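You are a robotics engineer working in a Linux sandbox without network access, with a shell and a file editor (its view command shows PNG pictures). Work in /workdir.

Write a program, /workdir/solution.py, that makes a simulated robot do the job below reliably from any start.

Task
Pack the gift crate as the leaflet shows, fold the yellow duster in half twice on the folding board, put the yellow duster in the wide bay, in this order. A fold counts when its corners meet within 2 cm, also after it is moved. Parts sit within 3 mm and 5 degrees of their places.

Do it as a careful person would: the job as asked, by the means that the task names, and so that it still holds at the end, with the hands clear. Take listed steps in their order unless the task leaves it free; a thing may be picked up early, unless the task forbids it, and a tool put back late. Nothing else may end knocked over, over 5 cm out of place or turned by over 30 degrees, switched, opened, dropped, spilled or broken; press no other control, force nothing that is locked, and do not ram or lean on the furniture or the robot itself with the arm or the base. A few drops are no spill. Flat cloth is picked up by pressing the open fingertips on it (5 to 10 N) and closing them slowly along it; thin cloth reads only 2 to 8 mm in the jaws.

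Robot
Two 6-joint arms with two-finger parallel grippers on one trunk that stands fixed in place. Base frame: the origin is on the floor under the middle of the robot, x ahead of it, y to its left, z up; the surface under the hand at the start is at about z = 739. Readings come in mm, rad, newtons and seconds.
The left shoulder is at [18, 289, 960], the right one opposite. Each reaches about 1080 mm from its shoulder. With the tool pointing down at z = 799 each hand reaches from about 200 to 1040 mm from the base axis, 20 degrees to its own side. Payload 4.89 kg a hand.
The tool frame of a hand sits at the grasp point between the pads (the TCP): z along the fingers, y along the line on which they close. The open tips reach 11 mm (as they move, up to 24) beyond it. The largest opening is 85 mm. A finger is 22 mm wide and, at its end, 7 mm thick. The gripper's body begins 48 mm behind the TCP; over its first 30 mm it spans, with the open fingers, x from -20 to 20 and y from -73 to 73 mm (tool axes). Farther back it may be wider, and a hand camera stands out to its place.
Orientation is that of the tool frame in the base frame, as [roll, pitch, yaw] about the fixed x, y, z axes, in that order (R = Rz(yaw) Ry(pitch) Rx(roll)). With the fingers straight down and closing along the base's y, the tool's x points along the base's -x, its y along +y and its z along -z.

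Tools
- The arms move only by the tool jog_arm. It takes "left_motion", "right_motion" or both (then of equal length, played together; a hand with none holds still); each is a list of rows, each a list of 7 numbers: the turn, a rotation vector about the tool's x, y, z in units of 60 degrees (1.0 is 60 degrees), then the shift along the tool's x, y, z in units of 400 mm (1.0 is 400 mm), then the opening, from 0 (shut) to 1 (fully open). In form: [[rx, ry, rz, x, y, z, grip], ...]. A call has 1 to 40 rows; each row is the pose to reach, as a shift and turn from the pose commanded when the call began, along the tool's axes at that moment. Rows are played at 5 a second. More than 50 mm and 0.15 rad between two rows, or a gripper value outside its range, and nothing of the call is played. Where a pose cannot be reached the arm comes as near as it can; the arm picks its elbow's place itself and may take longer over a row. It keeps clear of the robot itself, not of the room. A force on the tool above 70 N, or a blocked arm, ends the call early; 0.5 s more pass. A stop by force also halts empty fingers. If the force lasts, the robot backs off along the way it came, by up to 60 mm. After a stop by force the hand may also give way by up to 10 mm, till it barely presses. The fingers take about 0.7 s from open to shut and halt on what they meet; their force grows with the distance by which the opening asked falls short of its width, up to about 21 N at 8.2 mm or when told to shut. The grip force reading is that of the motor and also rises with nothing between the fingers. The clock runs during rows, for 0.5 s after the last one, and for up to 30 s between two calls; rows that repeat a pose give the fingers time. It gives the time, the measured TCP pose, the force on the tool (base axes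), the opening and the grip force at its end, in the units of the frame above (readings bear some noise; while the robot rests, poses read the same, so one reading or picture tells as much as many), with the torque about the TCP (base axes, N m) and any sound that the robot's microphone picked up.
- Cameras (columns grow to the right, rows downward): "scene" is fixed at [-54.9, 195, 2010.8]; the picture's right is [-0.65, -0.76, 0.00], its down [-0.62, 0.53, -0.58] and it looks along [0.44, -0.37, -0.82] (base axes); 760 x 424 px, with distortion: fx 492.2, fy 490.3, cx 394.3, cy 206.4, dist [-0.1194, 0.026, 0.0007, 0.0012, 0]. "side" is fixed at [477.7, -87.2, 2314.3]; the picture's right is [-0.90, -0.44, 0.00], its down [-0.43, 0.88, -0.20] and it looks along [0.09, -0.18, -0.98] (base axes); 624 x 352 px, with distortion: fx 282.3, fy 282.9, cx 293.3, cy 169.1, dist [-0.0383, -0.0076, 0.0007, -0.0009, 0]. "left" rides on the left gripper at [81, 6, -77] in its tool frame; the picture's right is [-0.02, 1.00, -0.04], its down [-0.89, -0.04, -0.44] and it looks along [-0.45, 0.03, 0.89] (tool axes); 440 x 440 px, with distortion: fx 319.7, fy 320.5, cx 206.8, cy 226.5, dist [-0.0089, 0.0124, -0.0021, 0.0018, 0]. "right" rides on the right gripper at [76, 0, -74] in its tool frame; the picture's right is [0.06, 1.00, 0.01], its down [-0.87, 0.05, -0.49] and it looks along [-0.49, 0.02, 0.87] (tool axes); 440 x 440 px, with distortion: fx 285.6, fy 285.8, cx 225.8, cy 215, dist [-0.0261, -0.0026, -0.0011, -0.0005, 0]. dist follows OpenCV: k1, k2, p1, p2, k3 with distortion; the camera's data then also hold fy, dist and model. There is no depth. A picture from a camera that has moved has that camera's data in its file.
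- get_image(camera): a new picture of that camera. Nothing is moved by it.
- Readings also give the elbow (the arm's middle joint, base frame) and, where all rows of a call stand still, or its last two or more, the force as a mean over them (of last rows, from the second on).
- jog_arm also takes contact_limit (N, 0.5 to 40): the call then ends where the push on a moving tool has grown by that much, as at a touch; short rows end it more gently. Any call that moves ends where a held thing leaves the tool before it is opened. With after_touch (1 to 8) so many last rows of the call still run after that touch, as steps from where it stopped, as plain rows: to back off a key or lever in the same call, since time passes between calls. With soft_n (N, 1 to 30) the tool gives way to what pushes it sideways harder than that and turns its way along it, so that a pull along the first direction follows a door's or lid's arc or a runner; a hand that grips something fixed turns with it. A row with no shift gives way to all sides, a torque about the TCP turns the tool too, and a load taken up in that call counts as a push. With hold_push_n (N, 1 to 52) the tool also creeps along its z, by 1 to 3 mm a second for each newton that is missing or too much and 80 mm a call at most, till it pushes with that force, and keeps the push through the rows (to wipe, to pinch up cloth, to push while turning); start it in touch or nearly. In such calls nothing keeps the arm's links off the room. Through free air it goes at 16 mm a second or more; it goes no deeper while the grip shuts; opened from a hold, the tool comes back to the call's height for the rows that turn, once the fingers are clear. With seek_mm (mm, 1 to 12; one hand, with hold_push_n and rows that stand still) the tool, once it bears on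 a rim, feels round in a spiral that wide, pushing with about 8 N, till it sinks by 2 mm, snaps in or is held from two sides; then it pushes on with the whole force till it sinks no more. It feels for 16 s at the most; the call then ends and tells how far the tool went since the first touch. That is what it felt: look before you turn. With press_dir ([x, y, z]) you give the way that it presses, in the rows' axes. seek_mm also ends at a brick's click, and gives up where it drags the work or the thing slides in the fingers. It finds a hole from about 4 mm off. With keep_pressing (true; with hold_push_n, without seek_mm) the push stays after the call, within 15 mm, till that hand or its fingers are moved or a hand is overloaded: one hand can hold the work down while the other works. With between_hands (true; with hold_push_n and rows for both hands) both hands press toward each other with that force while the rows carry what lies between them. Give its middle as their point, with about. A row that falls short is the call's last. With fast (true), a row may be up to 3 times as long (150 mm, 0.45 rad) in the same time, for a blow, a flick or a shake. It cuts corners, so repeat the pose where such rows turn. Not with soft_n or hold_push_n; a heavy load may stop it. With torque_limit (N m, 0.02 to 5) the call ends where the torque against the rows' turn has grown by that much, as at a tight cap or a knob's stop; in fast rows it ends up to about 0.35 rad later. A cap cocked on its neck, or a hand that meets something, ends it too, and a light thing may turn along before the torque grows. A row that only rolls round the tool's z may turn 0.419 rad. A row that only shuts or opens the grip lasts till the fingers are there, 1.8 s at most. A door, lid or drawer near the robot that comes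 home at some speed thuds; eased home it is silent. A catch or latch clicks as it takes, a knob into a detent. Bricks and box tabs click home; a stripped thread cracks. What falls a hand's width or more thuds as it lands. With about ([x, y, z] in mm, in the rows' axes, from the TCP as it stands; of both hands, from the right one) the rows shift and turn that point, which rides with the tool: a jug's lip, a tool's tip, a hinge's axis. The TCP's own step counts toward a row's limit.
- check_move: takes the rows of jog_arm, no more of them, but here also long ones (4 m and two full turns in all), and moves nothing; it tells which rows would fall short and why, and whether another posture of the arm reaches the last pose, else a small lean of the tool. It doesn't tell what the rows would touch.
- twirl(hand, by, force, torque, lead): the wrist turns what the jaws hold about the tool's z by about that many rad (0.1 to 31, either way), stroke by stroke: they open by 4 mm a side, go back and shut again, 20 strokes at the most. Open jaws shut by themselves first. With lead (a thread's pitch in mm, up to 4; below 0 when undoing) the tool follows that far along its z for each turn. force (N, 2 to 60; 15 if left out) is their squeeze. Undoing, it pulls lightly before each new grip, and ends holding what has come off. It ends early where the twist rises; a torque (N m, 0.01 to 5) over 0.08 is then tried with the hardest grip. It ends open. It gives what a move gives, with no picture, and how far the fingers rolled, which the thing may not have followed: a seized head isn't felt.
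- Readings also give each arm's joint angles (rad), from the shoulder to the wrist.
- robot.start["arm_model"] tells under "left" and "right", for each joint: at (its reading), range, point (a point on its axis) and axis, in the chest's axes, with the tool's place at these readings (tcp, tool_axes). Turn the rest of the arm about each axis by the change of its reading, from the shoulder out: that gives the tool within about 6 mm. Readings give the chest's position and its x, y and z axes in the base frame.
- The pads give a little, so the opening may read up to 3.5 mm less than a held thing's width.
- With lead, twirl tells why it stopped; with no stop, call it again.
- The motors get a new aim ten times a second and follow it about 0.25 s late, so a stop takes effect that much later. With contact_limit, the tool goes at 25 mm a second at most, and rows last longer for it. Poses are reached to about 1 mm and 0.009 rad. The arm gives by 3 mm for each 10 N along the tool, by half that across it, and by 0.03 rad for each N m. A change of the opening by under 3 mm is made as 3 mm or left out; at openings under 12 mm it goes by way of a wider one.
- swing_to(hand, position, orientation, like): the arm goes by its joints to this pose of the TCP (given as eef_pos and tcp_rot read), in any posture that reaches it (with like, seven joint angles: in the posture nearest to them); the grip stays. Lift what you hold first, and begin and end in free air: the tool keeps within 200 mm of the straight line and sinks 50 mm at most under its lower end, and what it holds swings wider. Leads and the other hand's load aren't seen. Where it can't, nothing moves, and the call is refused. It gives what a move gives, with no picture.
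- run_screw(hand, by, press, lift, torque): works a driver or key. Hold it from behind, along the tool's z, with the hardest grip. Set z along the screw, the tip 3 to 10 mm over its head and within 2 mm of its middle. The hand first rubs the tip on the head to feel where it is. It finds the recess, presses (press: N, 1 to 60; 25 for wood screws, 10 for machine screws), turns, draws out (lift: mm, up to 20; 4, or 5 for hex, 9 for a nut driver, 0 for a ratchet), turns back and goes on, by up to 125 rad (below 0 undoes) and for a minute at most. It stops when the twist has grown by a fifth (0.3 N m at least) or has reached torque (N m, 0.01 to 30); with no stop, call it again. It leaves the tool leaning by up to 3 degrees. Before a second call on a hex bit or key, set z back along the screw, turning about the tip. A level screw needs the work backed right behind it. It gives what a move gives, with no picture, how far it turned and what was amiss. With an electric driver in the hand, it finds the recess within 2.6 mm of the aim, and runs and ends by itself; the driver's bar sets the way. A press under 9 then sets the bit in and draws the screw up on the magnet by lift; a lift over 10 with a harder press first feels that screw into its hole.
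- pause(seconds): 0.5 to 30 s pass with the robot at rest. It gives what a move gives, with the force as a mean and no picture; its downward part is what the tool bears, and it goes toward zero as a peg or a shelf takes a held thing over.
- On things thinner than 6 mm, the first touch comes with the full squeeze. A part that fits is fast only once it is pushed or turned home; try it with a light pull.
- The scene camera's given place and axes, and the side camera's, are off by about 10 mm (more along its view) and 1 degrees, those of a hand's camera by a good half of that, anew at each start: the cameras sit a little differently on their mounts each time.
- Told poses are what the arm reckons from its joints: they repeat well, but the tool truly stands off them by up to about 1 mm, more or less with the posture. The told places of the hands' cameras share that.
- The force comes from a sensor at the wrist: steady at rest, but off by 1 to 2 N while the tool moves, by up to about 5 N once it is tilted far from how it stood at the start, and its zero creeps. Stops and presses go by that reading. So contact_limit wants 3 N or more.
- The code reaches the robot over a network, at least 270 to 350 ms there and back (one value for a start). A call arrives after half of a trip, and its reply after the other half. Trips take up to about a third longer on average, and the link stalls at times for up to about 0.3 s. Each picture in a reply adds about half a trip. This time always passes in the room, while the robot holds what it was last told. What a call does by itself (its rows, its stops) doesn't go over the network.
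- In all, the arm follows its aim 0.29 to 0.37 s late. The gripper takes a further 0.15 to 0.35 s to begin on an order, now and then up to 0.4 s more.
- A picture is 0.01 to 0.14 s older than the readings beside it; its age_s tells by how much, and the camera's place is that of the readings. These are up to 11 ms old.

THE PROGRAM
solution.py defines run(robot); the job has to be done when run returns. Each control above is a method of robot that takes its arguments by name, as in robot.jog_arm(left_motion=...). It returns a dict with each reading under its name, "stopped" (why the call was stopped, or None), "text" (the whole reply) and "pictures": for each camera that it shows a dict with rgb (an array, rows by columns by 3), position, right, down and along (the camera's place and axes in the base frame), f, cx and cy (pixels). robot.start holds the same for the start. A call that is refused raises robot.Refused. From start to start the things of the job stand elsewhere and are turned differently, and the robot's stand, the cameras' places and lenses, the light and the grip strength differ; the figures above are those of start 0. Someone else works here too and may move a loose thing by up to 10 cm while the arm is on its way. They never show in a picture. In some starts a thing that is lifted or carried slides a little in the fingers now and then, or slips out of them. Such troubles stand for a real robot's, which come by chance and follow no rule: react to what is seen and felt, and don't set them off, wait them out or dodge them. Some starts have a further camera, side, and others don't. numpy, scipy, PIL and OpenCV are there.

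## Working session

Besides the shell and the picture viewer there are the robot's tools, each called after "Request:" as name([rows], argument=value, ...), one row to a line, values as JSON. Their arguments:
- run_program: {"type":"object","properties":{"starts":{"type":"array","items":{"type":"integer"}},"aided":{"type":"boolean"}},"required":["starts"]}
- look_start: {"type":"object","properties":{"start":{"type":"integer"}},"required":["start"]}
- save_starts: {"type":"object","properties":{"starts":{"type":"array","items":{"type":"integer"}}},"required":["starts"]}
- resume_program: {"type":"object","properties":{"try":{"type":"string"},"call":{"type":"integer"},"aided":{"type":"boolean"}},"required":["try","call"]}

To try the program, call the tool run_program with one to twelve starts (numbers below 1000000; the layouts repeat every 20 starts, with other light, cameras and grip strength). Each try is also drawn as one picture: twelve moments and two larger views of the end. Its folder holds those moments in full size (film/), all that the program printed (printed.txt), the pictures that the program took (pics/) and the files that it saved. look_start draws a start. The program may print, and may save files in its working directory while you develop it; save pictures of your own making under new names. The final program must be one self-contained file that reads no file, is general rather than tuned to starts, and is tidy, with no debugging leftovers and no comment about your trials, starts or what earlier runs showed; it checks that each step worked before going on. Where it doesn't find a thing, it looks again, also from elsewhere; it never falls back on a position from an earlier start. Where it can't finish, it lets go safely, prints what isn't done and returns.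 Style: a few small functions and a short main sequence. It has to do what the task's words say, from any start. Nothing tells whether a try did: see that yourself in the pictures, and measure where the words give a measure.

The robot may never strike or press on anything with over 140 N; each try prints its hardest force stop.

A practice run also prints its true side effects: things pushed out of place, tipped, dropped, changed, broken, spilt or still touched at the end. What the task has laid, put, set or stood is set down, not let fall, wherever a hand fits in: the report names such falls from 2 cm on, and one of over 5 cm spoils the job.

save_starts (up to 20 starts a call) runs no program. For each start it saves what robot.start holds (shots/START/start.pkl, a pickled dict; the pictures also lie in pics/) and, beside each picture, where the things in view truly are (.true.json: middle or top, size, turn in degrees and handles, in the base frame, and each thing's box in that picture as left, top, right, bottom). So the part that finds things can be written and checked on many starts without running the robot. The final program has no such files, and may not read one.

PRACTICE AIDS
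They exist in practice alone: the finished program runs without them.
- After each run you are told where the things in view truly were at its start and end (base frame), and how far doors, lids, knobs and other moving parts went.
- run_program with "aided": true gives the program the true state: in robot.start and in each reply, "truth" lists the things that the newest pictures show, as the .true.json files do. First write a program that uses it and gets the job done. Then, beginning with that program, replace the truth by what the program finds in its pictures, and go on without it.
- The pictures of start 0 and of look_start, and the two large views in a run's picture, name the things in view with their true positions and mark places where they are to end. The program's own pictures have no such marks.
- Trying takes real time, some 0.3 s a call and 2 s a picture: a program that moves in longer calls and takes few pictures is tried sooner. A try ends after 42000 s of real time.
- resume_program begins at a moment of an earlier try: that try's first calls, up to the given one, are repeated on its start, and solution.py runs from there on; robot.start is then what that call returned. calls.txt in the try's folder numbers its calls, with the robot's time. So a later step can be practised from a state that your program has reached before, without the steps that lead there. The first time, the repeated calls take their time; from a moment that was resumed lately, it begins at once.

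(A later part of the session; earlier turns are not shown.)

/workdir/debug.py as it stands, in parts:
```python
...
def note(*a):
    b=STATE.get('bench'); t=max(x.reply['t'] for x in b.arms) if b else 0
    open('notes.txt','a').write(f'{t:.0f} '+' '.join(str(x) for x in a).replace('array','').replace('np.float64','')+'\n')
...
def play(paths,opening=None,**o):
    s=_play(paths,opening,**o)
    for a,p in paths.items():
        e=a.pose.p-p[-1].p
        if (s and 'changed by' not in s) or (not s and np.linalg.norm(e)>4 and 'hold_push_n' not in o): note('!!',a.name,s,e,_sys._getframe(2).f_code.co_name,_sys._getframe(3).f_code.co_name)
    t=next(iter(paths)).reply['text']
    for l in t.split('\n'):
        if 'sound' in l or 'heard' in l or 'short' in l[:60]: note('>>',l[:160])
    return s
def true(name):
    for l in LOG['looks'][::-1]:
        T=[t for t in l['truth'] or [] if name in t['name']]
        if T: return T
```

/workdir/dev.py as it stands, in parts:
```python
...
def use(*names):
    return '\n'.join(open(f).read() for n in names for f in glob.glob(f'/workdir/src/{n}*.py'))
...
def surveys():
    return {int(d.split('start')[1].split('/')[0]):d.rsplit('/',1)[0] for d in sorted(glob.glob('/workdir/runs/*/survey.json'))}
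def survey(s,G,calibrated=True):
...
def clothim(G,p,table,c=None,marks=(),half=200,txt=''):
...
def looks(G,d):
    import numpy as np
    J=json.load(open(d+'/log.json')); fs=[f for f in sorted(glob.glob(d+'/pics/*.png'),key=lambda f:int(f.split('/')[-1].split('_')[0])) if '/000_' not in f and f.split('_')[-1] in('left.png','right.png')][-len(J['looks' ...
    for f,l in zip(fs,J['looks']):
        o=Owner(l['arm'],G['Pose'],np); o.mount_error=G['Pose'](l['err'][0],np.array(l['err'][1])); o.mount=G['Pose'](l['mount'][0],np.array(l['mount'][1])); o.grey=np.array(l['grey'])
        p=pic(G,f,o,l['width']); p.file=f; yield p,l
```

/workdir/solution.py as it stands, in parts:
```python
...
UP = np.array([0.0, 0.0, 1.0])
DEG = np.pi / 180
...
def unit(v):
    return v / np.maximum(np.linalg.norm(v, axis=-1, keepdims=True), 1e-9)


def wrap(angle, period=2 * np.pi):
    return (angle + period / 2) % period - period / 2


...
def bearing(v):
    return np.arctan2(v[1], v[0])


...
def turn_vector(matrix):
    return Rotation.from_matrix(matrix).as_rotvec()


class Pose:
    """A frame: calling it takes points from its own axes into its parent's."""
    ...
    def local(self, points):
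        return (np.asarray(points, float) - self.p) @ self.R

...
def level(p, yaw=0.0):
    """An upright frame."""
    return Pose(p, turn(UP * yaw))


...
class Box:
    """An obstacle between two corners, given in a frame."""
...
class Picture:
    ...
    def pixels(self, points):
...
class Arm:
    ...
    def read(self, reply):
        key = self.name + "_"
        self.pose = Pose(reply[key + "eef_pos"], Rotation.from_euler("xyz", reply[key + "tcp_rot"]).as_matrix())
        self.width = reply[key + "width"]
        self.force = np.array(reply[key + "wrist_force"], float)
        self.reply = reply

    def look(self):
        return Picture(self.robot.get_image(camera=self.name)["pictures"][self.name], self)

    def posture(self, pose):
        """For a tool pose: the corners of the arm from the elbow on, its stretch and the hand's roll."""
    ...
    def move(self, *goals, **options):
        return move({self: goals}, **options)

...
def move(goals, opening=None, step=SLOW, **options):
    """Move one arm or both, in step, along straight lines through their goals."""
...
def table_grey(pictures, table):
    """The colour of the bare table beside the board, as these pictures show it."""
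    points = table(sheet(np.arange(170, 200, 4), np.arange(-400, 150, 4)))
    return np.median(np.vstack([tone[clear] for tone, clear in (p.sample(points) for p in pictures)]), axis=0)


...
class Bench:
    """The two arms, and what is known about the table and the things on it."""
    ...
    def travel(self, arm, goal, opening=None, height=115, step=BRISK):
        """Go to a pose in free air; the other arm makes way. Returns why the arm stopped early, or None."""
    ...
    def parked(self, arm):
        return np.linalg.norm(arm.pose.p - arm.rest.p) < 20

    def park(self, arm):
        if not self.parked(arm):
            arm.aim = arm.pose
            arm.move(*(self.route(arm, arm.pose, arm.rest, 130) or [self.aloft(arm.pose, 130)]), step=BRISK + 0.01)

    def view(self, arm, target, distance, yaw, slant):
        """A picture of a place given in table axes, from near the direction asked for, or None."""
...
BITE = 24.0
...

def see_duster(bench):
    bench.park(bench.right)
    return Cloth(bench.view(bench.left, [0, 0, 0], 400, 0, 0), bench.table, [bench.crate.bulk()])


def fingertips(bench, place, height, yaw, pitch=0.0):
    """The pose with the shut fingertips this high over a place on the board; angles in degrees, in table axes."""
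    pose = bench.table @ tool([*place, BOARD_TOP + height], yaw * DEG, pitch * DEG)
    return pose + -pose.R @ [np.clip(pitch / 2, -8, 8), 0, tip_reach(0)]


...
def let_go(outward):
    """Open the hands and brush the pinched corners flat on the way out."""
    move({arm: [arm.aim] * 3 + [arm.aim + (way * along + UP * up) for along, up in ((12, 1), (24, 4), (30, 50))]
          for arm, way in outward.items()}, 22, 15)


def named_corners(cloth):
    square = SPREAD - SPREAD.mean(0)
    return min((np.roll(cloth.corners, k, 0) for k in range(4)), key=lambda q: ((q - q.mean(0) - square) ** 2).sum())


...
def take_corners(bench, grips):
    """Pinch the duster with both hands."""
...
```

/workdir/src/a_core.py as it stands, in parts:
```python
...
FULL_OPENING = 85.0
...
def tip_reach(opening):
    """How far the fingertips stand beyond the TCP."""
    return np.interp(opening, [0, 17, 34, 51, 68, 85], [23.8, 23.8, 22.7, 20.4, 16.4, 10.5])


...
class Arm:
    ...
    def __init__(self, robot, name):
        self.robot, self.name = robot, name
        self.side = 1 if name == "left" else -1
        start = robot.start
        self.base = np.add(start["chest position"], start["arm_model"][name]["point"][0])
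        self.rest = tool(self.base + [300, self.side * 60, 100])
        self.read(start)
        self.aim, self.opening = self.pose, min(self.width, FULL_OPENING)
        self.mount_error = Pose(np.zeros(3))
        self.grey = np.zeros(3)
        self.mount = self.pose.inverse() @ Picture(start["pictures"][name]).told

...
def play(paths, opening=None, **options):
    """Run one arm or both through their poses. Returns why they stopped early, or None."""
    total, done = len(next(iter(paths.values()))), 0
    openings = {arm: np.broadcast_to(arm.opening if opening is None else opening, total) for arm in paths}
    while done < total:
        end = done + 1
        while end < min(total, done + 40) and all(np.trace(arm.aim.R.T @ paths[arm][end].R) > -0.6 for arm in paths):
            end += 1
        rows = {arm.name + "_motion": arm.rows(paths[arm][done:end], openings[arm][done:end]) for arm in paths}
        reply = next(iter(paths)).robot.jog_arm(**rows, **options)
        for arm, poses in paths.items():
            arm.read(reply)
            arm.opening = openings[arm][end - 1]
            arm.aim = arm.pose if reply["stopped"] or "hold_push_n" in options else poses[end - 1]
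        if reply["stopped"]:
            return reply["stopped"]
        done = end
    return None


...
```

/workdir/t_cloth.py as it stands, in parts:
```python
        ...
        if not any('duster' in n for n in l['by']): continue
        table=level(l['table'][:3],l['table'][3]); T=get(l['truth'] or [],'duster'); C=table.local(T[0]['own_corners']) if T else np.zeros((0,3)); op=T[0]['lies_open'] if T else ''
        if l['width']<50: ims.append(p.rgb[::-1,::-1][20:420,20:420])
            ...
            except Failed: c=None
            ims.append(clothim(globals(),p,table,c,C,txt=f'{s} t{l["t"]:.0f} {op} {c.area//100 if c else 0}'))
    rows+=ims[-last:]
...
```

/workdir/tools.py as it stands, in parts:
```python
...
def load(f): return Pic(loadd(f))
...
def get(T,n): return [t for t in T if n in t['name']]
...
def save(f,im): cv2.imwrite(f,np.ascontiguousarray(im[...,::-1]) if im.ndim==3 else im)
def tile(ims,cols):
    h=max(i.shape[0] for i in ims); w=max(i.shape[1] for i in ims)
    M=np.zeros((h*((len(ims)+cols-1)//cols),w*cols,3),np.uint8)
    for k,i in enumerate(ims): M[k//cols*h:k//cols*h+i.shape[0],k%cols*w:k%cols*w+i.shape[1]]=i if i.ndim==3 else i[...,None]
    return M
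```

```bash
cd /workdir && cat > t_quick.py <<'E'
from dev import *
exec(use('a_','b_','c_'))
Q={}
for s in sorted(surveys()):
    arms,pics,T,table=survey(s,globals()); st=pickle.load(open(f'shots/{s}/start.pkl','rb'))
    Q[round(st['pictures']['left']['f'],1),round(st['pictures']['left']['cx'],1)]=dict(s=s,T=T,table=[*table.p,table.yaw],
       err={n:(a.mount_error.p,a.mount_error.R) for n,a in arms.items()},grey={n:table_grey([p for p in pics if p.arm==n and p.tag in('cal','crate')],table) for n in arms})
pickle.dump(Q,open('cal/quick.pkl','wb')); print(sorted(q['s'] for q in Q.values()))
E
python3 t_quick.py
cat >> debug.py <<'E'
def quick(robot):
    import pickle
    d=robot.get_image(camera='left')['pictures']['left']; q=pickle.load(open('/workdir/cal/quick.pkl','rb'))[round(d['f'],1),round(d['cx'],1)]
    class Rb:
        start=pickle.load(open(f'/workdir/shots/{q["s"]}/start.pkl','rb'))
        def __getattr__(s,n): return getattr(robot,n)
    b=Bench(Rb()); r=robot.pause(seconds=.5); b.table=level(q['table'][:3],q['table'][3]); STATE['s']=q['s']; STATE['T']=q['T']
    for a in b.arms: a.read(r); a.aim=a.pose; a.opening=min(a.width,85); a.mount_error=Pose(*q['err'][a.name]); a.grey=q['grey'][a.name]
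    c=[t for t in q['T'] if 'crate' in t['name']][0]; s=c['size'][0]/176; F=level([*c['centre'][:2],b.table.p[2]],(c['yaw']+90)*DEG)
    class C:
        bulk=lambda _:Box(F,[-158*s,-95*s,0],[158*s,95*s,50*s]); bay=lambda _:F@Pose([-56*s,0,5.5*s])
    b.crate=C(); return b
def corners():
    return STATE['bench'].table.local(true('duster')[0]['own_corners'])
def snap(*arms):
    for a in arms: a.look()
    note('snap',corners().round().astype(int).tolist(),[a.width for a in arms])
E
cat > ex7.py <<'E'

def pinch(grips, bite=BITE):
    move({arm: [pose + 35 * UP] + [pose + 8 * UP] * 3 for arm, pose in grips.items()}, bite, 30)
    free = {arm: arm.force[2] for arm in grips}
    depth = {arm: 0.0 for arm in grips}
    for _ in range(6):
        move({arm: [pose + -depth[arm] * UP] * 3 for arm, pose in grips.items()}, step=4)
        lack = {arm: 6.5 - (arm.force[2] - free[arm]) for arm in grips}
        note('press',[(round(depth[a],1),round(6.5-lack[a],1)) for a in grips])
        if max(map(abs, lack.values())) < 2: break
        for arm in grips: depth[arm] += np.clip(0.28 * lack[arm], -4, 2)
    play({arm: [arm.aim] * 8 for arm in grips}, np.r_[np.linspace(bite, 0, 7)[1:], 0, 0])
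    move({arm: [pose + 12 * UP] for arm,pose in grips.items()}, step=6)
    note('pinch',[a.width for a in grips])
    return all(arm.width > 0.4 for arm in grips)

def run(robot):
    b=quick(robot); L,R=b.arms
    c=see_duster(b); q=corners()[:,:2]; note(named_corners(c).round().tolist(),q.round().tolist())
    far,near=(q[0]+q[1])/2,(q[2]+q[3])/2; u=unit(far-near); a=bearing(u)/DEG; v=np.array([-u[1],u[0]])
    P={L:far-14*u,R:near+14*u}; pitch={L:0,R:16}
    H=lambda along,h:{arm:fingertips(b,P[arm]+along*v,h,a,pitch[arm]) for arm in P}
    def through(*st,**o): return move({arm:[H(*s)[arm] for s in st] for arm in P},**o)
    take_corners(b,H(0,0)); snap(L,R)
    through((0,70),step=15); snap(L)
    through((45,150),step=15); snap(L,R)
    through((10,100),step=12); snap(L)
    through((-40,50),step=12); snap(L)
    through((-88,5),step=12); snap(L)
    let_go({L:np.zeros(3),R:np.zeros(3)}); snap(L)
    see_duster(b); snap()
E
cat src/*.py debug.py ex7.py > solution.py
cat > t_snap.py <<'E'
from dev import *
exec(use('a_','b_','c_','g_'))
sc=float(sys.argv[1]); ims=[]
for d in sys.argv[2:]:
    for p,l in looks(globals(),d):
        table=level(l['table'][:3],l['table'][3]); T=get(l['truth'] or [],'duster'); C=np.array(T[0]['own_corners']) if T else np.zeros((0,3))
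        if 'see_duster' in l['by']: ims.append(cv2.resize(clothim(globals(),p,table,None,table.local(C),txt=f't{l["t"]:.0f}'),(440,440))); continue
        im=p.rgb[::-1,::-1].copy()
        for k,q in enumerate(439-p.pixels(C)): cv2.putText(im,'.'+str(k),(int(q[0])-3,int(q[1])+1),0,.7,(255,0,0),2)
        cv2.putText(im,f'{l["arm"][0]} t{l["t"]:.0f}',(2,430),0,.7,(255,255,255),2); ims.append(im)
save('v/a.png',cv2.resize(tile(ims,min(len(ims),int(1600/440/sc))),None,fx=sc,fy=sc,interpolation=cv2.INTER_AREA))
E
```

```text
[0, 1, 2, 3, 4, 5, 6, 7, 8, 9, 10, 11, 12, 13, 14]
```

Request:
resume_program(try="008_start12", call=79, aided=true)

```text
start 12: the program ran to its end; ended at 198 s after 32 calls; force stops 0; side effects: none; picture: runs/009_start12/film.png
truly, at the start (base frame, mm): long pale divider middle [787.0, -36.0, 762.0], turned -83.0 degrees; short dark divider middle [718.0, -39.0, 762.0], turned -82.0 degrees; long pale divider middle [821.0, -24.0, 762.0], turned -82.0 degrees; short dark divider middle [752.0, -34.0, 762.0], turned -82.0 degrees; name board middle [686.0, -59.0, 762.0], turned -80.0 degrees; feed bottle middle [648.0, -156.0, 781.0], turned -92.0 degrees; twine spool middle [552.0, -135.0, 769.0], turned 79.0 degrees; oil bottle middle [441.0, 40.0, 781.0], turned -143.0 degrees; seedling pot middle [507.0, -2.0, 769.0], turned -78.0 degrees; wax jar middle [622.0, 29.0, 768.0], turned 40.0 degrees; seedling pot middle [628.0, -66.0, 769.0], turned 106.0 degrees; yellow duster middle [552.0, 407.0, 759.0], its own corners [[613.0, 500.0, 759.0], [636.0, 434.0, 754.0], [448.0, 333.0, 742.0], [559.0, 476.0, 753.0]], 29% lying open; folding board top [577.0, 456.0, 742.0], turned -82.0 degrees; wide bay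 top [535.0, 164.0, 742.0], turned -90.0 degrees; gift crate middle [595.0, 164.0, 761.0], turned -90.0 degrees; leaflet middle [950.0, 227.0, 863.0], turned -75.0 degrees
truly, at the end (base frame, mm): long pale divider middle [787.0, -36.0, 762.0], turned -83.0 degrees; short dark divider middle [718.0, -39.0, 762.0], turned -82.0 degrees; long pale divider middle [821.0, -24.0, 762.0], turned -82.0 degrees; short dark divider middle [752.0, -34.0, 762.0], turned -82.0 degrees; name board middle [686.0, -59.0, 762.0], turned -80.0 degrees; feed bottle middle [648.0, -156.0, 781.0], turned -92.0 degrees; twine spool middle [552.0, -135.0, 769.0], turned 79.0 degrees; oil bottle middle [441.0, 40.0, 781.0], turned -143.0 degrees; seedling pot middle [507.0, -2.0, 769.0], turned -78.0 degrees; wax jar middle [622.0, 29.0, 768.0], turned 40.0 degrees; seedling pot middle [628.0, -66.0, 769.0], turned 106.0 degrees; yellow duster middle [521.0, 403.0, 747.0], its own corners [[620.0, 541.0, 742.0], [579.0, 314.0, 742.0], [373.0, 351.0, 736.0], [420.0, 415.0, 742.0]], 56% lying open; folding board top [577.0, 456.0, 742.0], turned -82.0 degrees; wide bay top [535.0, 164.0, 742.0], turned -90.0 degrees; gift crate middle [595.0, 164.0, 761.0], turned -90.0 degrees; leaflet middle [950.0, 227.0, 863.0], turned -75.0 degrees
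```

```bash
cd /workdir && cat runs/009_start12/notes.txt; python3 t_snap.py .6 runs/009_start12
```

```text
143 [[112.0, 83.0], [-136.0, 82.0], [-133.0, -170.0], [126.0, -149.0]] [[115.0, 86.0], [120.0, -153.0], [-135.0, -170.0], [-128.0, 80.0]]
155 press [(0.0, (2.8)), (0.0, (0.5))]
157 press [((1.0), (4.5)), ((1.7), (0.7))]
158 press [((1.6), (4.9)), ((3.3), (3.3))]
160 !! right None [ 1.53 -0.09  4.02] pinch take_corners
160 press [((2.0), (7.0)), ((4.2), (3.7))]
161 !! right None [1.53 0.11 4.7 ] pinch take_corners
161 press [((1.9), (6.7)), ((5.0), (4.9))]
171 !! right None [1.63 0.01 4.  ] take_corners run
173 pinch [0.0, 1.3]
173 snap [[113, 95, 5], [118, -145, 5], [-138, -156, 9], [-139, 77, 18]] [0.0, 1.3]
176 snap [[100, 93, 5], [90, -151, 5], [-165, -118, 11], [-156, 44, 5]] [0.0]
178 !! right None [ 1.73 -3.32 -3.78] through run
178 snap [[70, 78, 5], [-18, -141, 5], [-194, 15, 75], [-147, -11, 37]] [0.0, 1.3]
182 !! right None [ 1.68 -3.62 -3.28] through run
182 snap [[70, 78, 5], [-18, -141, 5], [-208, -65, 36], [-130, -18, 5]] [0.0]
184 !! right None [ 1.75 -3.48 -3.58] through run
184 snap [[69, 78, 5], [-18, -141, 5], [-218, -62, 4], [-125, -20, 5]] [0.0]
187 !! right None [ 1.09 -3.1  -2.28] through run
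187 snap [[52, 78, 5], [-18, -141, 5], [-215, -82, -1], [-155, -24, 5]] [0.0]
191 !! right None [ 1.29 -3.2  -3.58] let_go run
191 snap [[54, 78, 5], [-18, -141, 5], [-217, -76, -1], [-161, -19, 5]] [22.1]
197 snap [[54, 78, 5], [-18, -141, 5], [-217, -76, -1], [-161, -19, 5]] []
```

View /workdir/v/a.png

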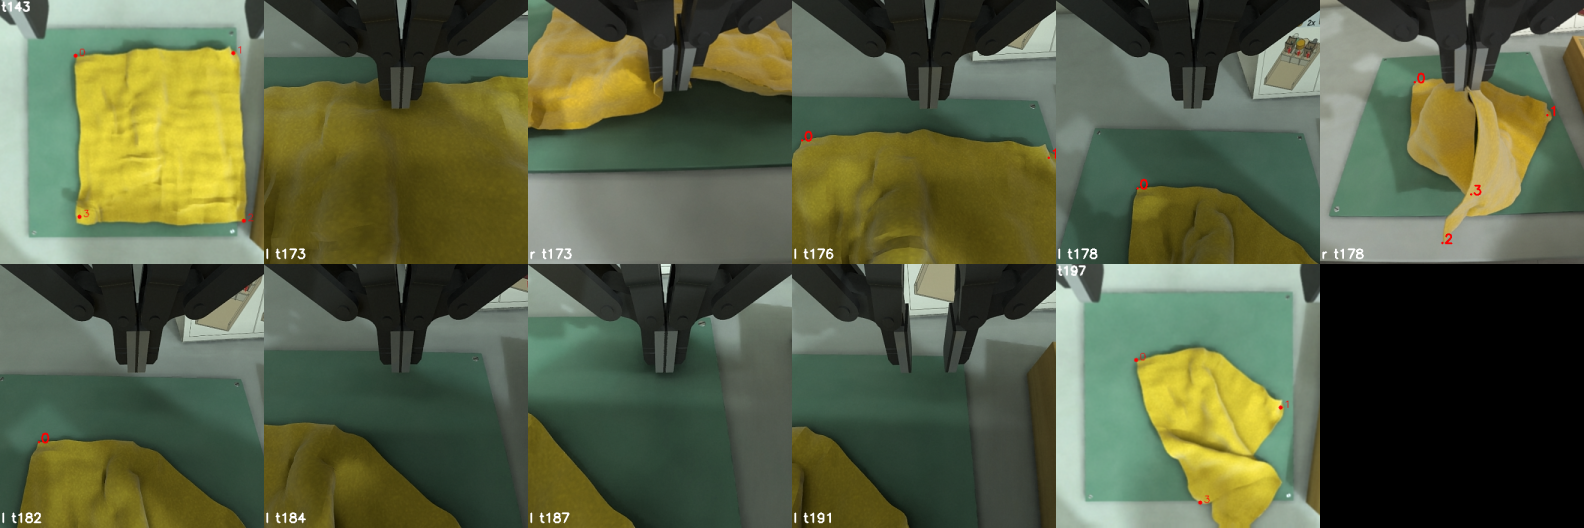

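```bash
cd /workdir && cat > ex8.py <<'E'

def run(robot):
    b=quick(robot); L,R=b.arms; rng=np.random.default_rng(1)
    c=see_duster(b)
    def C():
        T=[t for t in L.reply.get('truth') or [] if 'duster' in t['name']]
        return b.table.local(T[0]['own_corners'])[:,:2]
    trials=[(w,f) for _ in range(3) for w in (20,30,42) for f in (4,8,14)]
    b.travel(L,fingertips(b,[0,0],40,0),30,30)
    for k,(w,f) in enumerate(trials):
        q=C(); e=k%4; a0,a1=q[e],q[(e+1)%4]; t=rng.uniform(.25,.75); along=unit(a1-a0); inw=unit(q.mean(0)-(a0+a1)/2)
        P=a0+t*(a1-a0)+inw*(16 if e!=1 else 45); yaw=wrap(bearing(inw)/DEG+20,180)-20
        pose=fingertips(b,P,0,yaw); L.aim=L.pose; t0=L.reply['t']
        L.move(pose+30*UP,pose+5*UP,opening=w)
        n=int(w/4); ws=np.r_[[w]*5,np.linspace(w,0,n+1)[1:],0,0]
        L.play([L.aim@Pose([0.02*i,0,0]) for i in range(len(ws))],ws,hold_push_n=f); F=L.force.copy(); z=b.table.local(L.pose([0,0,23.8]))[2]; w0=L.width
        d=(C()-q)
        L.move(pose+10*UP,step=6); w1=L.width
        L.move(pose+0.5*UP,step=6)
        L.play([L.aim@Pose([0.02*i,0,0]) for i in range(n+4)],np.r_[0,0,np.linspace(0,w+2,n+1)[1:],w+2,w+2] if w1>.4 else w,hold_push_n=3)
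        L.move(pose+30*UP)
        note('trial',e,w,f,'w',w0,w1,'F',F,'z',round(z,1),'ends',(d[[e,(e+1)%4]]@along).round(),'after',((C()-q)[[e,(e+1)%4]]@along).round(),round(L.reply['t']-t0))
    see_duster(b); b.park(L)
    for P,h,pitch in (([-170,-140],60,0),([-150,-100],60,0),([-150,-60],60,0),([-130,-40],60,0),([-120,-40],20,16),([-120,-40],150,16),([-120,0],150,16),([-120,-40],60,16),([-170,-140],60,0)):
        pose=fingertips(b,P,h,0,pitch)
        if P[0]==-170 and b.parked(R): b.travel(R,pose,0)
        else: R.move(pose)
        note(round(R.posture(pose)[1]),R.pose.p-pose.p,turn_vector(R.pose.R@pose.R.T)/DEG,R.reply['right_joint angles'],R.reply['text'][:0])
    note(R.reply['text'])
E
cat src/*.py debug.py ex8.py > solution.py
```

```text
(no output)
```

Request:
resume_program(try="008_start12", call=79, aided=true)

```text
start 12: the program ran to its end; ended at 730 s after 179 calls; force stops 1, the hardest at 70 N; side effects: none; picture: runs/010_start12/film.png
truly, at the start (base frame, mm): long pale divider middle [787.0, -36.0, 762.0], turned -83.0 degrees; short dark divider middle [718.0, -39.0, 762.0], turned -82.0 degrees; long pale divider middle [821.0, -24.0, 762.0], turned -82.0 degrees; short dark divider middle [752.0, -34.0, 762.0], turned -82.0 degrees; name board middle [686.0, -59.0, 762.0], turned -80.0 degrees; feed bottle middle [648.0, -156.0, 781.0], turned -92.0 degrees; twine spool middle [552.0, -135.0, 769.0], turned 79.0 degrees; oil bottle middle [441.0, 40.0, 781.0], turned -143.0 degrees; seedling pot middle [507.0, -2.0, 769.0], turned -78.0 degrees; wax jar middle [622.0, 29.0, 768.0], turned 40.0 degrees; seedling pot middle [628.0, -66.0, 769.0], turned 106.0 degrees; yellow duster middle [552.0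, 407.0, 759.0], its own corners [[613.0, 500.0, 759.0], [636.0, 434.0, 754.0], [448.0, 333.0, 742.0], [559.0, 476.0, 753.0]], 29% lying open; folding board top [577.0, 456.0, 742.0], turned -82.0 degrees; wide bay top [535.0, 164.0, 742.0], turned -90.0 degrees; gift crate middle [595.0, 164.0, 761.0], turned -90.0 degrees; leaflet middle [950.0, 227.0, 863.0], turned -75.0 degrees
truly, at the end (base frame, mm): long pale divider middle [787.0, -36.0, 762.0], turned -83.0 degrees; short dark divider middle [718.0, -39.0, 762.0], turned -82.0 degrees; long pale divider middle [821.0, -24.0, 762.0], turned -82.0 degrees; short dark divider middle [752.0, -34.0, 762.0], turned -82.0 degrees; name board middle [686.0, -59.0, 762.0], turned -80.0 degrees; feed bottle middle [648.0, -156.0, 781.0], turned -92.0 degrees; twine spool middle [552.0, -135.0, 769.0], turned 79.0 degrees; oil bottle middle [441.0, 40.0, 781.0], turned -143.0 degrees; seedling pot middle [507.0, -2.0, 769.0], turned -78.0 degrees; wax jar middle [622.0, 29.0, 768.0], turned 40.0 degrees; seedling pot middle [628.0, -66.0, 769.0], turned 106.0 degrees; yellow duster middle [584.0, 437.0, 744.0], its own corners [[656.0, 601.0, 742.0], [732.0, 368.0, 742.0], [519.0, 271.0, 748.0], [424.0, 507.0, 752.0]], 90% lying open; folding board top [577.0, 456.0, 742.0], turned -82.0 degrees; wide bay top [535.0, 164.0, 742.0], turned -90.0 degrees; gift crate middle [595.0, 164.0, 761.0], turned -90.0 degrees
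```

```bash
cd /workdir && d=$(ls -d runs/* | tail -1); cut -c1-170 $d/notes.txt | head -42
```

```text
164 trial 0 20 4 w 0.0 0.0 F [-0.5 -0.5  5.6] z 5.7 ends [-2.  0.] after [-3.  1.] 18
185 trial 1 20 8 w 0.0 0.0 F [ 0.4 -0.2  3. ] z 5.7 ends [  3. -10.] after [  2. -12.] 20
199 !! left None [-1.4  -0.21 -6.  ] move run
204 trial 2 20 14 w 0.0 0.0 F [-3.7 -0.8 17.8] z 5.9 ends [13. -5.] after [-1. -3.] 20
220 trial 3 30 4 w 7.7 1.9 F [-0.1  0.   3.4] z 6.4 ends [  4. -24.] after [ -1. -22.] 16
237 trial 0 30 8 w 1.3 1.3 F [ 0.  -0.2  8.1] z 5.9 ends [ 18. -17.] after [ 6. -7.] 17
251 !! left None [-0.74  0.46 -6.2 ] move run
258 trial 1 30 14 w 1.6 1.6 F [-1.3  0.1 14.3] z 6.0 ends [ 13. -18.] after [ 1. -4.] 21
282 trial 2 42 4 w 3.2 1.9 F [0.1 0.2 4.4] z 6.8 ends [ 14. -22.] after [14. -1.] 24
304 trial 3 42 8 w 1.9 1.9 F [-1.5 -0.1  8.6] z 6.2 ends [ 30. -12.] after [ 8. -9.] 22
314 !! left None [-1.25 -0.64 -5.1 ] move run
326 trial 0 42 14 w 3.5 1.9 F [ 1.5  0.6 12.8] z 6.2 ends [ 20. -23.] after [  0. -15.] 22
345 trial 1 20 4 w 0.0 0.0 F [-0.2  0.8  3.2] z 5.6 ends [ 4. -1.] after [-4. -3.] 19
367 trial 2 20 8 w 0.0 0.0 F [-11.5  -3.8  45.6] z 5.6 ends [-0.  0.] after [-0.  2.] 22
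381 !! left stopped in row 2 (left hand): the held thing left the tool; the commanded pose is now the measured one [-1.11  0.02 -5.6 ] move run
386 trial 3 20 14 w 0.0 0.0 F [-1.7  0.8 12.8] z 5.8 ends [3. 1.] after [2. 2.] 19
403 trial 0 30 4 w 1.6 1.6 F [0.1 0.1 3.3] z 6.1 ends [14. -8.] after [ 1. -9.] 17
419 !! left None [-0.18  0.28  4.4 ] move run
424 trial 1 30 8 w 7.2 1.6 F [1.8 0.2 7.4] z 6.2 ends [  4. -34.] after [  6. -14.] 21
438 !! left None [-1.5   0.04 -4.4 ] move run
444 trial 2 30 14 w 1.6 1.6 F [-5.8 -0.6 32.4] z 6.1 ends [ 24. -13.] after [ 3. -7.] 20
466 trial 3 42 4 w 1.6 1.6 F [-0.2  0.7  3.9] z 6.1 ends [ 29. -19.] after [ 7. -9.] 22
490 trial 0 42 8 w 1.9 1.9 F [-1.6  0.  10.1] z 6.0 ends [ 20. -16.] after [  2. -13.] 24
502 !! left None [-1.3  -0.42 -6.  ] move run
510 trial 1 42 14 w 1.6 1.6 F [-1.3  0.2 15.7] z 6.0 ends [ 22. -19.] after [ 12. -15.] 20
531 trial 2 20 4 w 0.0 0.0 F [-0.3  0.2  3.9] z 5.8 ends [2. 0.] after [1. 0.] 21
551 trial 3 20 8 w 0.0 0.0 F [0.5 0.3 2.4] z 6.1 ends [5. 0.] after [5. 0.] 20
565 !! left stopped in row 2 (left hand): the held thing left the tool; the commanded pose is now the measured one [-1.07 -1.28 -6.8 ] move run
570 trial 0 20 14 w 0.8 0.0 F [-1.8  2.4 13.9] z 5.9 ends [ 1. -2.] after [ 1. -2.] 20
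592 trial 1 30 4 w 1.6 1.6 F [-0.2  0.   3.8] z 5.8 ends [ 4. -1.] after [-7. -1.] 22
618 trial 2 30 8 w 0.0 0.0 F [-1.5  0.3  0.7] z 6.4 ends [ 9. -0.] after [-3. -5.] 26
629 !! left None [-1.35 -0.56 -5.6 ] move run
634 trial 3 30 14 w 1.6 1.6 F [ 2.2  1.1 11.9] z 5.8 ends [ 17. -18.] after [ 8. -1.] 16
662 trial 0 42 4 w 2.4 2.4 F [-1.   0.3  5.2] z 6.1 ends [ -3. -21.] after [-4. -1.] 28
681 trial 1 42 8 w 1.6 1.6 F [-0.1 -0.6  9.2] z 5.9 ends [ 23. -27.] after [ 13. -12.] 19
703 !! left None [-0.42 -0.15 -4.3 ] move run
710 trial 2 42 14 w 1.9 1.9 F [ 0.9  0.  10.5] z 6.0 ends [ 22. -16.] after [ 8. -1.] 29
719 700 [ 0.16 -0.7  -0.4 ] [-0.12  0.21 -0.12] [0.927, 0.899, 0.0, 1.084, 1.979, 1.569, 0.787] 
721 744 [-0.18 -0.5  -0.1 ] [-0.12  0.21 -0.12] [0.944, 1.019, 0.0, 0.848, 1.864, 1.571, 0.805] 
722 778 [-0.11 -0.81 -0.5 ] [-0.11  0.1  -0.12] [0.976, 1.133, 0.0, 0.625, 1.754, 1.571, 0.838] 
723 805 [ 0.17 -0.4   0.2 ] [-0.05  0.11 -0.12] [0.974, 1.276, 0.0, 0.333, 1.607, 1.569, 0.834] 
724 771 [ 0.35 -1.15 -0.68] [-0.21  0.04 -0.12] [1.021, 1.194, 0.0, 0.674, 2.044, 1.785, 0.864] 
```

```bash
cd /workdir && d=$(ls -d runs/* | tail -1); cut -c1-220 $d/notes.txt | tail -n +43 | head -12; grep -n "70 N\|blocked" $d/notes.txt | head; sed -n 80,100p $d/calls.txt | tr '\n' ';'
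```

```text
726 !! right None [   0.65   -0.35 -112.88] move run
726 789 [   0.65   -0.35 -112.88] [-0.2  -0.01 -0.12] [1.021, 1.176, 0.0, 0.663, 2.018, 1.787, 0.864] 
727 !! right None [   4.91  -37.86 -113.08] move run
727 823 [   4.91  -37.86 -113.08] [-0.2  -0.01 -0.12] [1.025, 1.183, 0.0, 0.649, 2.009, 1.787, 0.867] 
728 !! right stopped in row 3 (right hand): the force on the tool passed its limit at 70 N (the readings are from after the stop); the commanded pose is now the measured one [  2.05 -15.15 -60.58] move run
728 774 [  2.05 -15.15 -60.58] [-0.11  0.17 -0.08] [1.011, 1.175, 0.0, 0.766, 2.121, 1.782, 0.853] 
730 700 [-0.84  0.3  -1.3 ] [ 0.36 -0.24 -0.12] [0.929, 0.895, 0.0, 1.094, 1.998, 1.571, 0.789] 
730 t: 729.9
left_eef_pos: [360.5, 480.4, 1060.6]
left_tcp_rot: [3.142, 0.0, 3.136]
left_wrist_force: [-0.3, -0.1, -0.2]
left_torque: [0.02, -0.06, 0.0]
47:728 !! right stopped in row 3 (right hand): the force on the tool passed its limit at 70 N (the readings are from after the stop); the commanded pose is now the measured one [  2.05 -15.15 -60.58] move run
70:stops so far: 1, the hardest at 70 N
80 140.0 s get_image;81 141.5 s pause;82 143.1 s jog_arm;83 143.5 s get_image;84 146.8 s jog_arm;85 148.5 s jog_arm;86 157.3 s jog_arm;87 158.7 s jog_arm;88 160.0 s jog_arm;89 163.2 s jog_arm;90 164.4 s jog_arm;91 168.2 s jog_arm;92 177.5 s jog_arm;93 178.9 s jog_arm;94 180.3 s jog_arm;95 183.7 s jog_arm;96 184.9 s jog_arm;97 188.6 s jog_arm;98 197.2 s jog_arm;99 198.6 s jog_arm;100 200.0 s jog_arm;
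```

```bash
cd /workdir
python3 - <<'E'
import re
p='src/a_core.py'; s=open(p).read()
s=s.replace("self.aim, self.opening = self.pose, min(self.width, FULL_OPENING)","self.opening = min(self.width, FULL_OPENING)")
s=s.replace("""            arm.aim = arm.pose if reply["stopped"] or "hold_push_n" in options else poses[end - 1]
        if reply["stopped"]:
            return reply["stopped"]
""","""        if reply["stopped"]:
            return reply["stopped"]
        if any(np.linalg.norm(arm.pose.p - poses[end - 1].p) > 12 for arm, poses in paths.items()):
            return "the arm fell short"
""")
s=s.replace('.aim','.pose'); open(p,'w').write(s)
for p in ('src/e_bench.py','src/h_cloth.py'):
    s=open(p).read(); s=s.replace("    for arm in grips:\n        arm.aim = arm.pose\n",""); s=re.sub(r' *arm.aim = arm.pose\n','',s).replace('.aim','.pose'); open(p,'w').write(s)
p='debug.py'; s=open(p).read(); s=s.replace(" a.aim=a.pose;","").replace("np.linalg.norm(e)>4","np.linalg.norm(e)>7").replace("or 'short' in l[:60]: note('>>',l[:160])","or (s=='the arm fell short' and not l.startswith(('left_','right_','chest','t:','stops'))): note('>>',l[:260])"); open(p,'w').write(s)
E
cat > ex7.py <<'E'

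BITE=38
def pinch(grips, bite=BITE, push=11):
    move({arm: [pose + 35 * UP] + [pose + 8 * UP] * 3 for arm, pose in grips.items()}, bite, 30)
    free = {arm: arm.force[2] for arm in grips}
    goals = {arm: pose + -2 * UP for arm, pose in grips.items()}
    for _ in range(6):
        move({arm: [pose] * 3 for arm, pose in goals.items()}, step=4)
        lack = {arm: push - (arm.force[2] - free[arm]) for arm in grips}
        if max(map(abs, lack.values())) < 2.5: break
        goals = {arm: arm.pose + -UP * np.clip(0.3 * lack[arm], -4, 3) for arm in grips}
    note('press',_,[(STATE['bench'].table.local(a.pose.p)-STATE['bench'].table.local(grips[a].p),round(push-lack[a],1)) for a in grips])
    widths = np.r_[np.linspace(bite, 0, 7)[1:], 0]
    play({arm: [arm.pose @ Pose([0, 0, tip_reach(bite) - tip_reach(w)]) for w in widths] for arm in grips}, widths)
    F=[a.force for a in grips]
    move({arm: [pose + 14 * UP] for arm,pose in grips.items()}, step=6)
    note('pinch',[a.width for a in grips],F)
    return all(arm.width > 0.4 for arm in grips)

def run(robot):
    b=quick(robot); L,R=b.arms
    c=see_duster(b); q=corners()[:,:2]; note(named_corners(c).round().tolist(),q.round().tolist())
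    far,near=(q[0]+q[1])/2,(q[2]+q[3])/2; u=unit(far-near); a=bearing(u)/DEG; v=np.array([-u[1],u[0]])
    P={L:far-16*u,R:near+14*u}; pitch={L:0,R:16}
    H=lambda along,h:{arm:fingertips(b,P[arm]+along*v,h,a,pitch[arm]) for arm in P}
    def through(*st,**o): return move({arm:[H(*s)[arm] for s in st] for arm in P},**o)
    take_corners(b,H(0,0)); snap(L,R)
    through((0,70),step=15); snap(R)
    through((45,150),step=15); snap(L,R)
    through((10,100),step=12); snap(R)
    through((-40,50),step=12); snap(R)
    through((-88,5),step=12); snap(R)
    let_go({L:np.zeros(3),R:np.zeros(3)}); snap(R)
    see_duster(b); snap()
E
cat src/*.py debug.py ex7.py > solution.py; cat > last.sh <<'E'
d=$(ls -d runs/* | tail -1); echo $d; cut -c1-200 $d/notes.txt; python3 t_snap.py ${1:-.6} $d
E
```

```text
(no output)
```

Request:
resume_program(try="008_start12", call=79, aided=true)

```text
start 12: the program ran to its end; ended at 196 s after 31 calls; force stops 0; side effects: none; picture: runs/011_start12/film.png
truly, at the start (base frame, mm): long pale divider middle [787.0, -36.0, 762.0], turned -83.0 degrees; short dark divider middle [718.0, -39.0, 762.0], turned -82.0 degrees; long pale divider middle [821.0, -24.0, 762.0], turned -82.0 degrees; short dark divider middle [752.0, -34.0, 762.0], turned -82.0 degrees; name board middle [686.0, -59.0, 762.0], turned -80.0 degrees; feed bottle middle [648.0, -156.0, 781.0], turned -92.0 degrees; twine spool middle [552.0, -135.0, 769.0], turned 79.0 degrees; oil bottle middle [441.0, 40.0, 781.0], turned -143.0 degrees; seedling pot middle [507.0, -2.0, 769.0], turned -78.0 degrees; wax jar middle [622.0, 29.0, 768.0], turned 40.0 degrees; seedling pot middle [628.0, -66.0, 769.0], turned 106.0 degrees; yellow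 duster middle [552.0, 407.0, 759.0], its own corners [[613.0, 500.0, 759.0], [636.0, 434.0, 754.0], [448.0, 333.0, 742.0], [559.0, 476.0, 753.0]], 29% lying open; folding board top [577.0, 456.0, 742.0], turned -82.0 degrees; wide bay top [535.0, 164.0, 742.0], turned -90.0 degrees; gift crate middle [595.0, 164.0, 761.0], turned -90.0 degrees; leaflet middle [950.0, 227.0, 863.0], turned -75.0 degrees
truly, at the end (base frame, mm): long pale divider middle [787.0, -36.0, 762.0], turned -83.0 degrees; short dark divider middle [718.0, -39.0, 762.0], turned -82.0 degrees; long pale divider middle [821.0, -24.0, 762.0], turned -82.0 degrees; short dark divider middle [752.0, -34.0, 762.0], turned -82.0 degrees; name board middle [686.0, -59.0, 762.0], turned -80.0 degrees; feed bottle middle [648.0, -156.0, 781.0], turned -92.0 degrees; twine spool middle [552.0, -135.0, 769.0], turned 79.0 degrees; oil bottle middle [441.0, 40.0, 781.0], turned -143.0 degrees; seedling pot middle [507.0, -2.0, 769.0], turned -78.0 degrees; wax jar middle [622.0, 29.0, 768.0], turned 40.0 degrees; seedling pot middle [628.0, -66.0, 769.0], turned 106.0 degrees; yellow duster middle [583.0, 380.0, 745.0], its own corners [[696.0, 468.0, 749.0], [693.0, 452.0, 751.0], [442.0, 409.0, 742.0], [446.0, 418.0, 753.0]], 49% lying open; folding board top [577.0, 456.0, 742.0], turned -82.0 degrees; wide bay top [535.0, 164.0, 742.0], turned -90.0 degrees; gift crate middle [595.0, 164.0, 761.0], turned -90.0 degrees; leaflet middle [950.0, 227.0, 863.0], turned -75.0 degrees
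```

```bash
cd /workdir && sh last.sh
```

```text
runs/011_start12
143 [[112.0, 83.0], [-135.0, 83.0], [-134.0, -170.0], [122.0, -155.0]] [[115.0, 86.0], [120.0, -153.0], [-135.0, -170.0], [-128.0, 80.0]]
160 press 3 [(([ 0.27, -0.39, -0.2 ]), (9.2)), (([ 0.09,  0.4 , -1.88]), (9.6))]
170 pinch [1.9, 1.9] [([ 0.6, -0.6,  8.9]), ([-0.4,  1.8,  8.7])]
170 snap [[119, 76, 5], [120, -139, 5], [-134, -158, 11], [-136, 62, 21]] [1.9, 1.9]
173 snap [[117, 41, 5], [118, -104, 5], [-134, -126, 9], [-139, 25, 5]] [1.9]
176 snap [[116, 13, 40], [111, 16, 50], [-143, -6, 42], [-135, 17, 46]] [1.9, 1.9]
180 snap [[118, -7, 5], [114, -15, 15], [-141, -28, 5], [-118, 10, 7]] [1.9]
183 snap [[116, 9, 5], [117, -18, 9], [-140, -27, 5], [-137, -16, 13]] [1.9]
185 snap [[119, -6, 11], [115, -21, 13], [-140, -29, 5], [-134, -21, 15]] [1.9]
189 snap [[120, -5, 12], [114, -20, 14], [-140, -28, 5], [-135, -19, 16]] [22.1]
196 snap [[120, -5, 12], [114, -20, 14], [-140, -28, 5], [-135, -19, 16]] []
```

View /workdir/v/a.png

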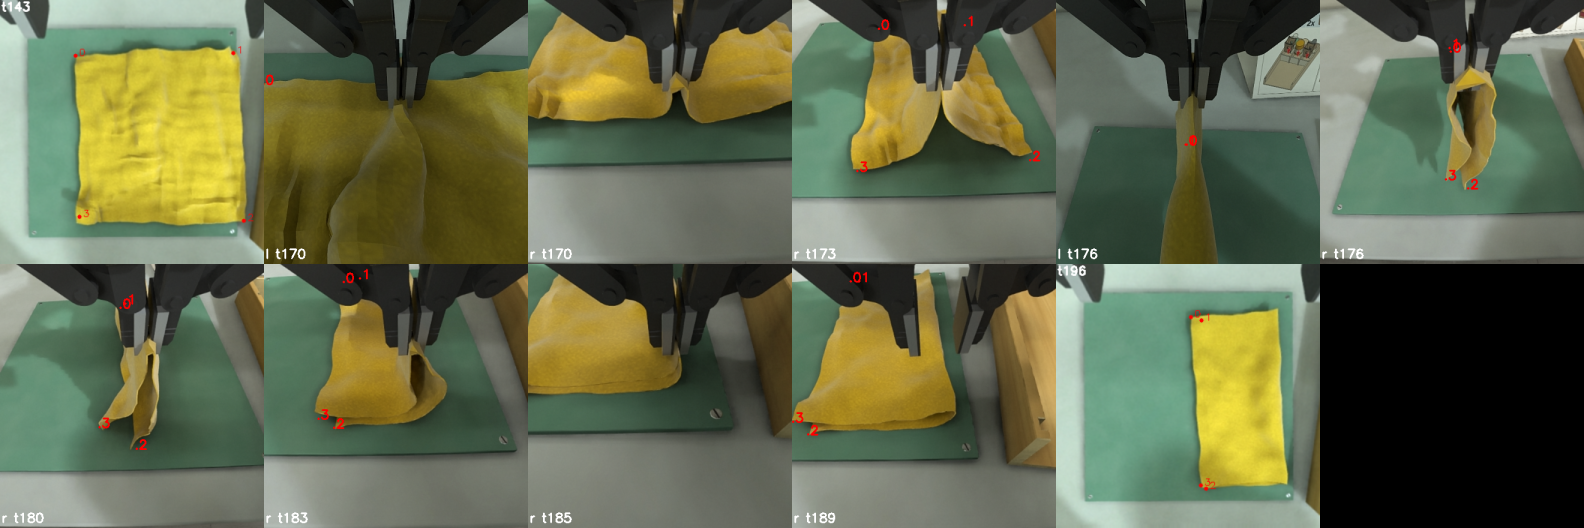

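```bash
cd /workdir
tail -1 runs/011_start12/calls.txt; python3 - <<'E'
s=open('ex7.py').read(); s=s[:s.index('def run')]+'''
def run(robot):
    b=quick(robot); L,R=b.arms
    c=see_duster(b); q=named_corners(c)
    mid=q.mean(0); u=unit(q[0]+q[3]-q[1]-q[2]); a=bearing(u)/DEG-90
    H=lambda along,h:fingertips(b,mid+along*u,h,a)
    b.travel(L,H(0,50),44,50)
    b.crowded=lambda *a:False
    b.view(R,[*mid,50],330,75,62)
    pinch({L:H(0,0)},44); snap(L,R)
    L.move(H(0,70),step=15); snap(R)
    L.move(H(45,150),step=15); snap(L,R)
    L.move(H(10,100),step=12); snap(R)
    L.move(H(-45,50),step=12); snap(R)
    L.move(H(-100,7),step=12); snap(R)
    let_go({L:np.zeros(3)}); snap(R)
    see_duster(b); snap()
'''
open('ex7.py','w').write(s)
E
cat src/*.py debug.py ex7.py > solution.py
```

```text
110 195.9 s get_image
```

Request:
resume_program(try="011_start12", call=111, aided=true)

```text
refused: call: 1 to 110 in that try
```

```bash
cd /workdir && sh last.sh
```

```text
runs/011_start12
143 [[112.0, 83.0], [-135.0, 83.0], [-134.0, -170.0], [122.0, -155.0]] [[115.0, 86.0], [120.0, -153.0], [-135.0, -170.0], [-128.0, 80.0]]
160 press 3 [(([ 0.27, -0.39, -0.2 ]), (9.2)), (([ 0.09,  0.4 , -1.88]), (9.6))]
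170 pinch [1.9, 1.9] [([ 0.6, -0.6,  8.9]), ([-0.4,  1.8,  8.7])]
170 snap [[119, 76, 5], [120, -139, 5], [-134, -158, 11], [-136, 62, 21]] [1.9, 1.9]
173 snap [[117, 41, 5], [118, -104, 5], [-134, -126, 9], [-139, 25, 5]] [1.9]
176 snap [[116, 13, 40], [111, 16, 50], [-143, -6, 42], [-135, 17, 46]] [1.9, 1.9]
180 snap [[118, -7, 5], [114, -15, 15], [-141, -28, 5], [-118, 10, 7]] [1.9]
183 snap [[116, 9, 5], [117, -18, 9], [-140, -27, 5], [-137, -16, 13]] [1.9]
185 snap [[119, -6, 11], [115, -21, 13], [-140, -29, 5], [-134, -21, 15]] [1.9]
189 snap [[120, -5, 12], [114, -20, 14], [-140, -28, 5], [-135, -19, 16]] [22.1]
196 snap [[120, -5, 12], [114, -20, 14], [-140, -28, 5], [-135, -19, 16]] []
```

View /workdir/v/a.png

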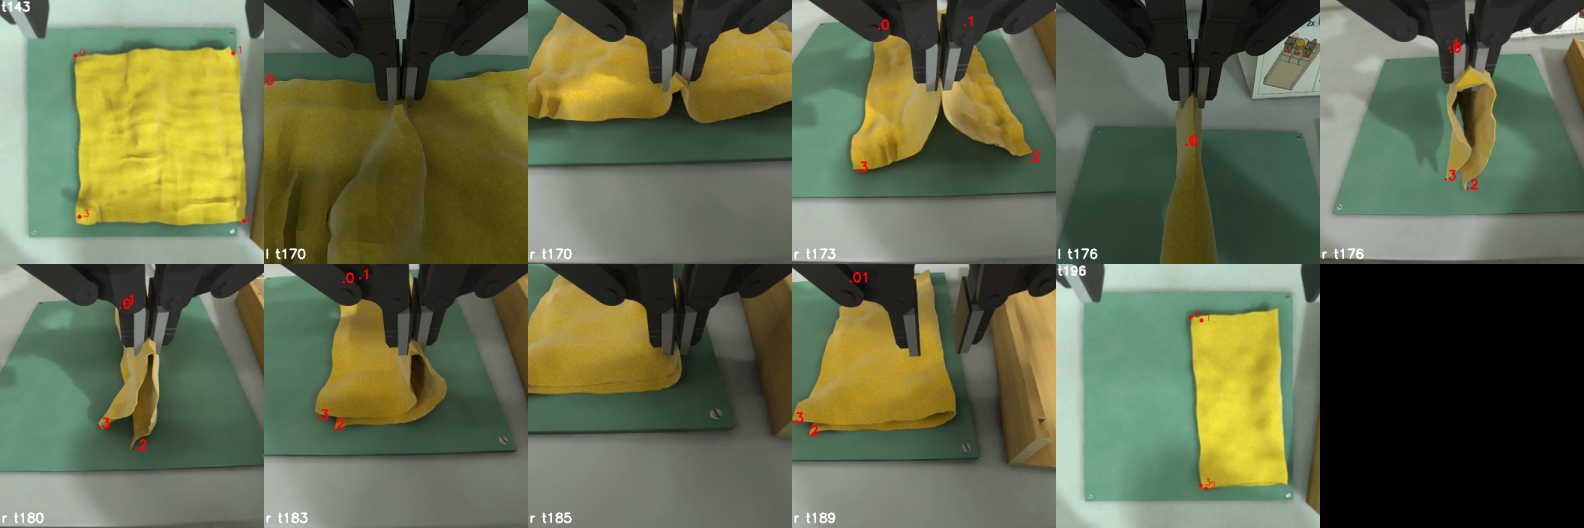

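Request:
resume_program(try="011_start12", call=110, aided=true)

```text
start 12: the program ran to its end; ended at 245 s after 30 calls; force stops 0; side effects: none; picture: runs/012_start12/film.png
truly, at the start (base frame, mm): long pale divider middle [787.0, -36.0, 762.0], turned -83.0 degrees; short dark divider middle [718.0, -39.0, 762.0], turned -82.0 degrees; long pale divider middle [821.0, -24.0, 762.0], turned -82.0 degrees; short dark divider middle [752.0, -34.0, 762.0], turned -82.0 degrees; name board middle [686.0, -59.0, 762.0], turned -80.0 degrees; feed bottle middle [648.0, -156.0, 781.0], turned -92.0 degrees; twine spool middle [552.0, -135.0, 769.0], turned 79.0 degrees; oil bottle middle [441.0, 40.0, 781.0], turned -143.0 degrees; seedling pot middle [507.0, -2.0, 769.0], turned -78.0 degrees; wax jar middle [622.0, 29.0, 768.0], turned 40.0 degrees; seedling pot middle [628.0, -66.0, 769.0], turned 106.0 degrees; yellow duster middle [552.0, 407.0, 759.0], its own corners [[613.0, 500.0, 759.0], [636.0, 434.0, 754.0], [448.0, 333.0, 742.0], [559.0, 476.0, 753.0]], 29% lying open; folding board top [577.0, 456.0, 742.0], turned -82.0 degrees; wide bay top [535.0, 164.0, 742.0], turned -90.0 degrees; gift crate middle [595.0, 164.0, 761.0], turned -90.0 degrees; leaflet middle [950.0, 227.0, 863.0], turned -75.0 degrees
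truly, at the end (base frame, mm): long pale divider middle [787.0, -36.0, 762.0], turned -83.0 degrees; short dark divider middle [718.0, -39.0, 762.0], turned -82.0 degrees; long pale divider middle [821.0, -24.0, 762.0], turned -82.0 degrees; short dark divider middle [752.0, -34.0, 762.0], turned -82.0 degrees; name board middle [686.0, -59.0, 762.0], turned -80.0 degrees; feed bottle middle [648.0, -156.0, 781.0], turned -92.0 degrees; twine spool middle [552.0, -135.0, 769.0], turned 79.0 degrees; oil bottle middle [441.0, 40.0, 781.0], turned -143.0 degrees; seedling pot middle [507.0, -2.0, 769.0], turned -78.0 degrees; wax jar middle [622.0, 29.0, 768.0], turned 40.0 degrees; seedling pot middle [628.0, -66.0, 769.0], turned 106.0 degrees; yellow duster middle [558.0, 361.0, 750.0], its own corners [[579.0, 448.0, 744.0], [659.0, 350.0, 754.0], [564.0, 317.0, 742.0], [581.0, 425.0, 743.0]], 32% lying open; folding board top [577.0, 456.0, 742.0], turned -82.0 degrees; wide bay top [535.0, 164.0, 742.0], turned -90.0 degrees; gift crate middle [595.0, 164.0, 761.0], turned -90.0 degrees; leaflet middle [950.0, 227.0, 863.0], turned -75.0 degrees
```

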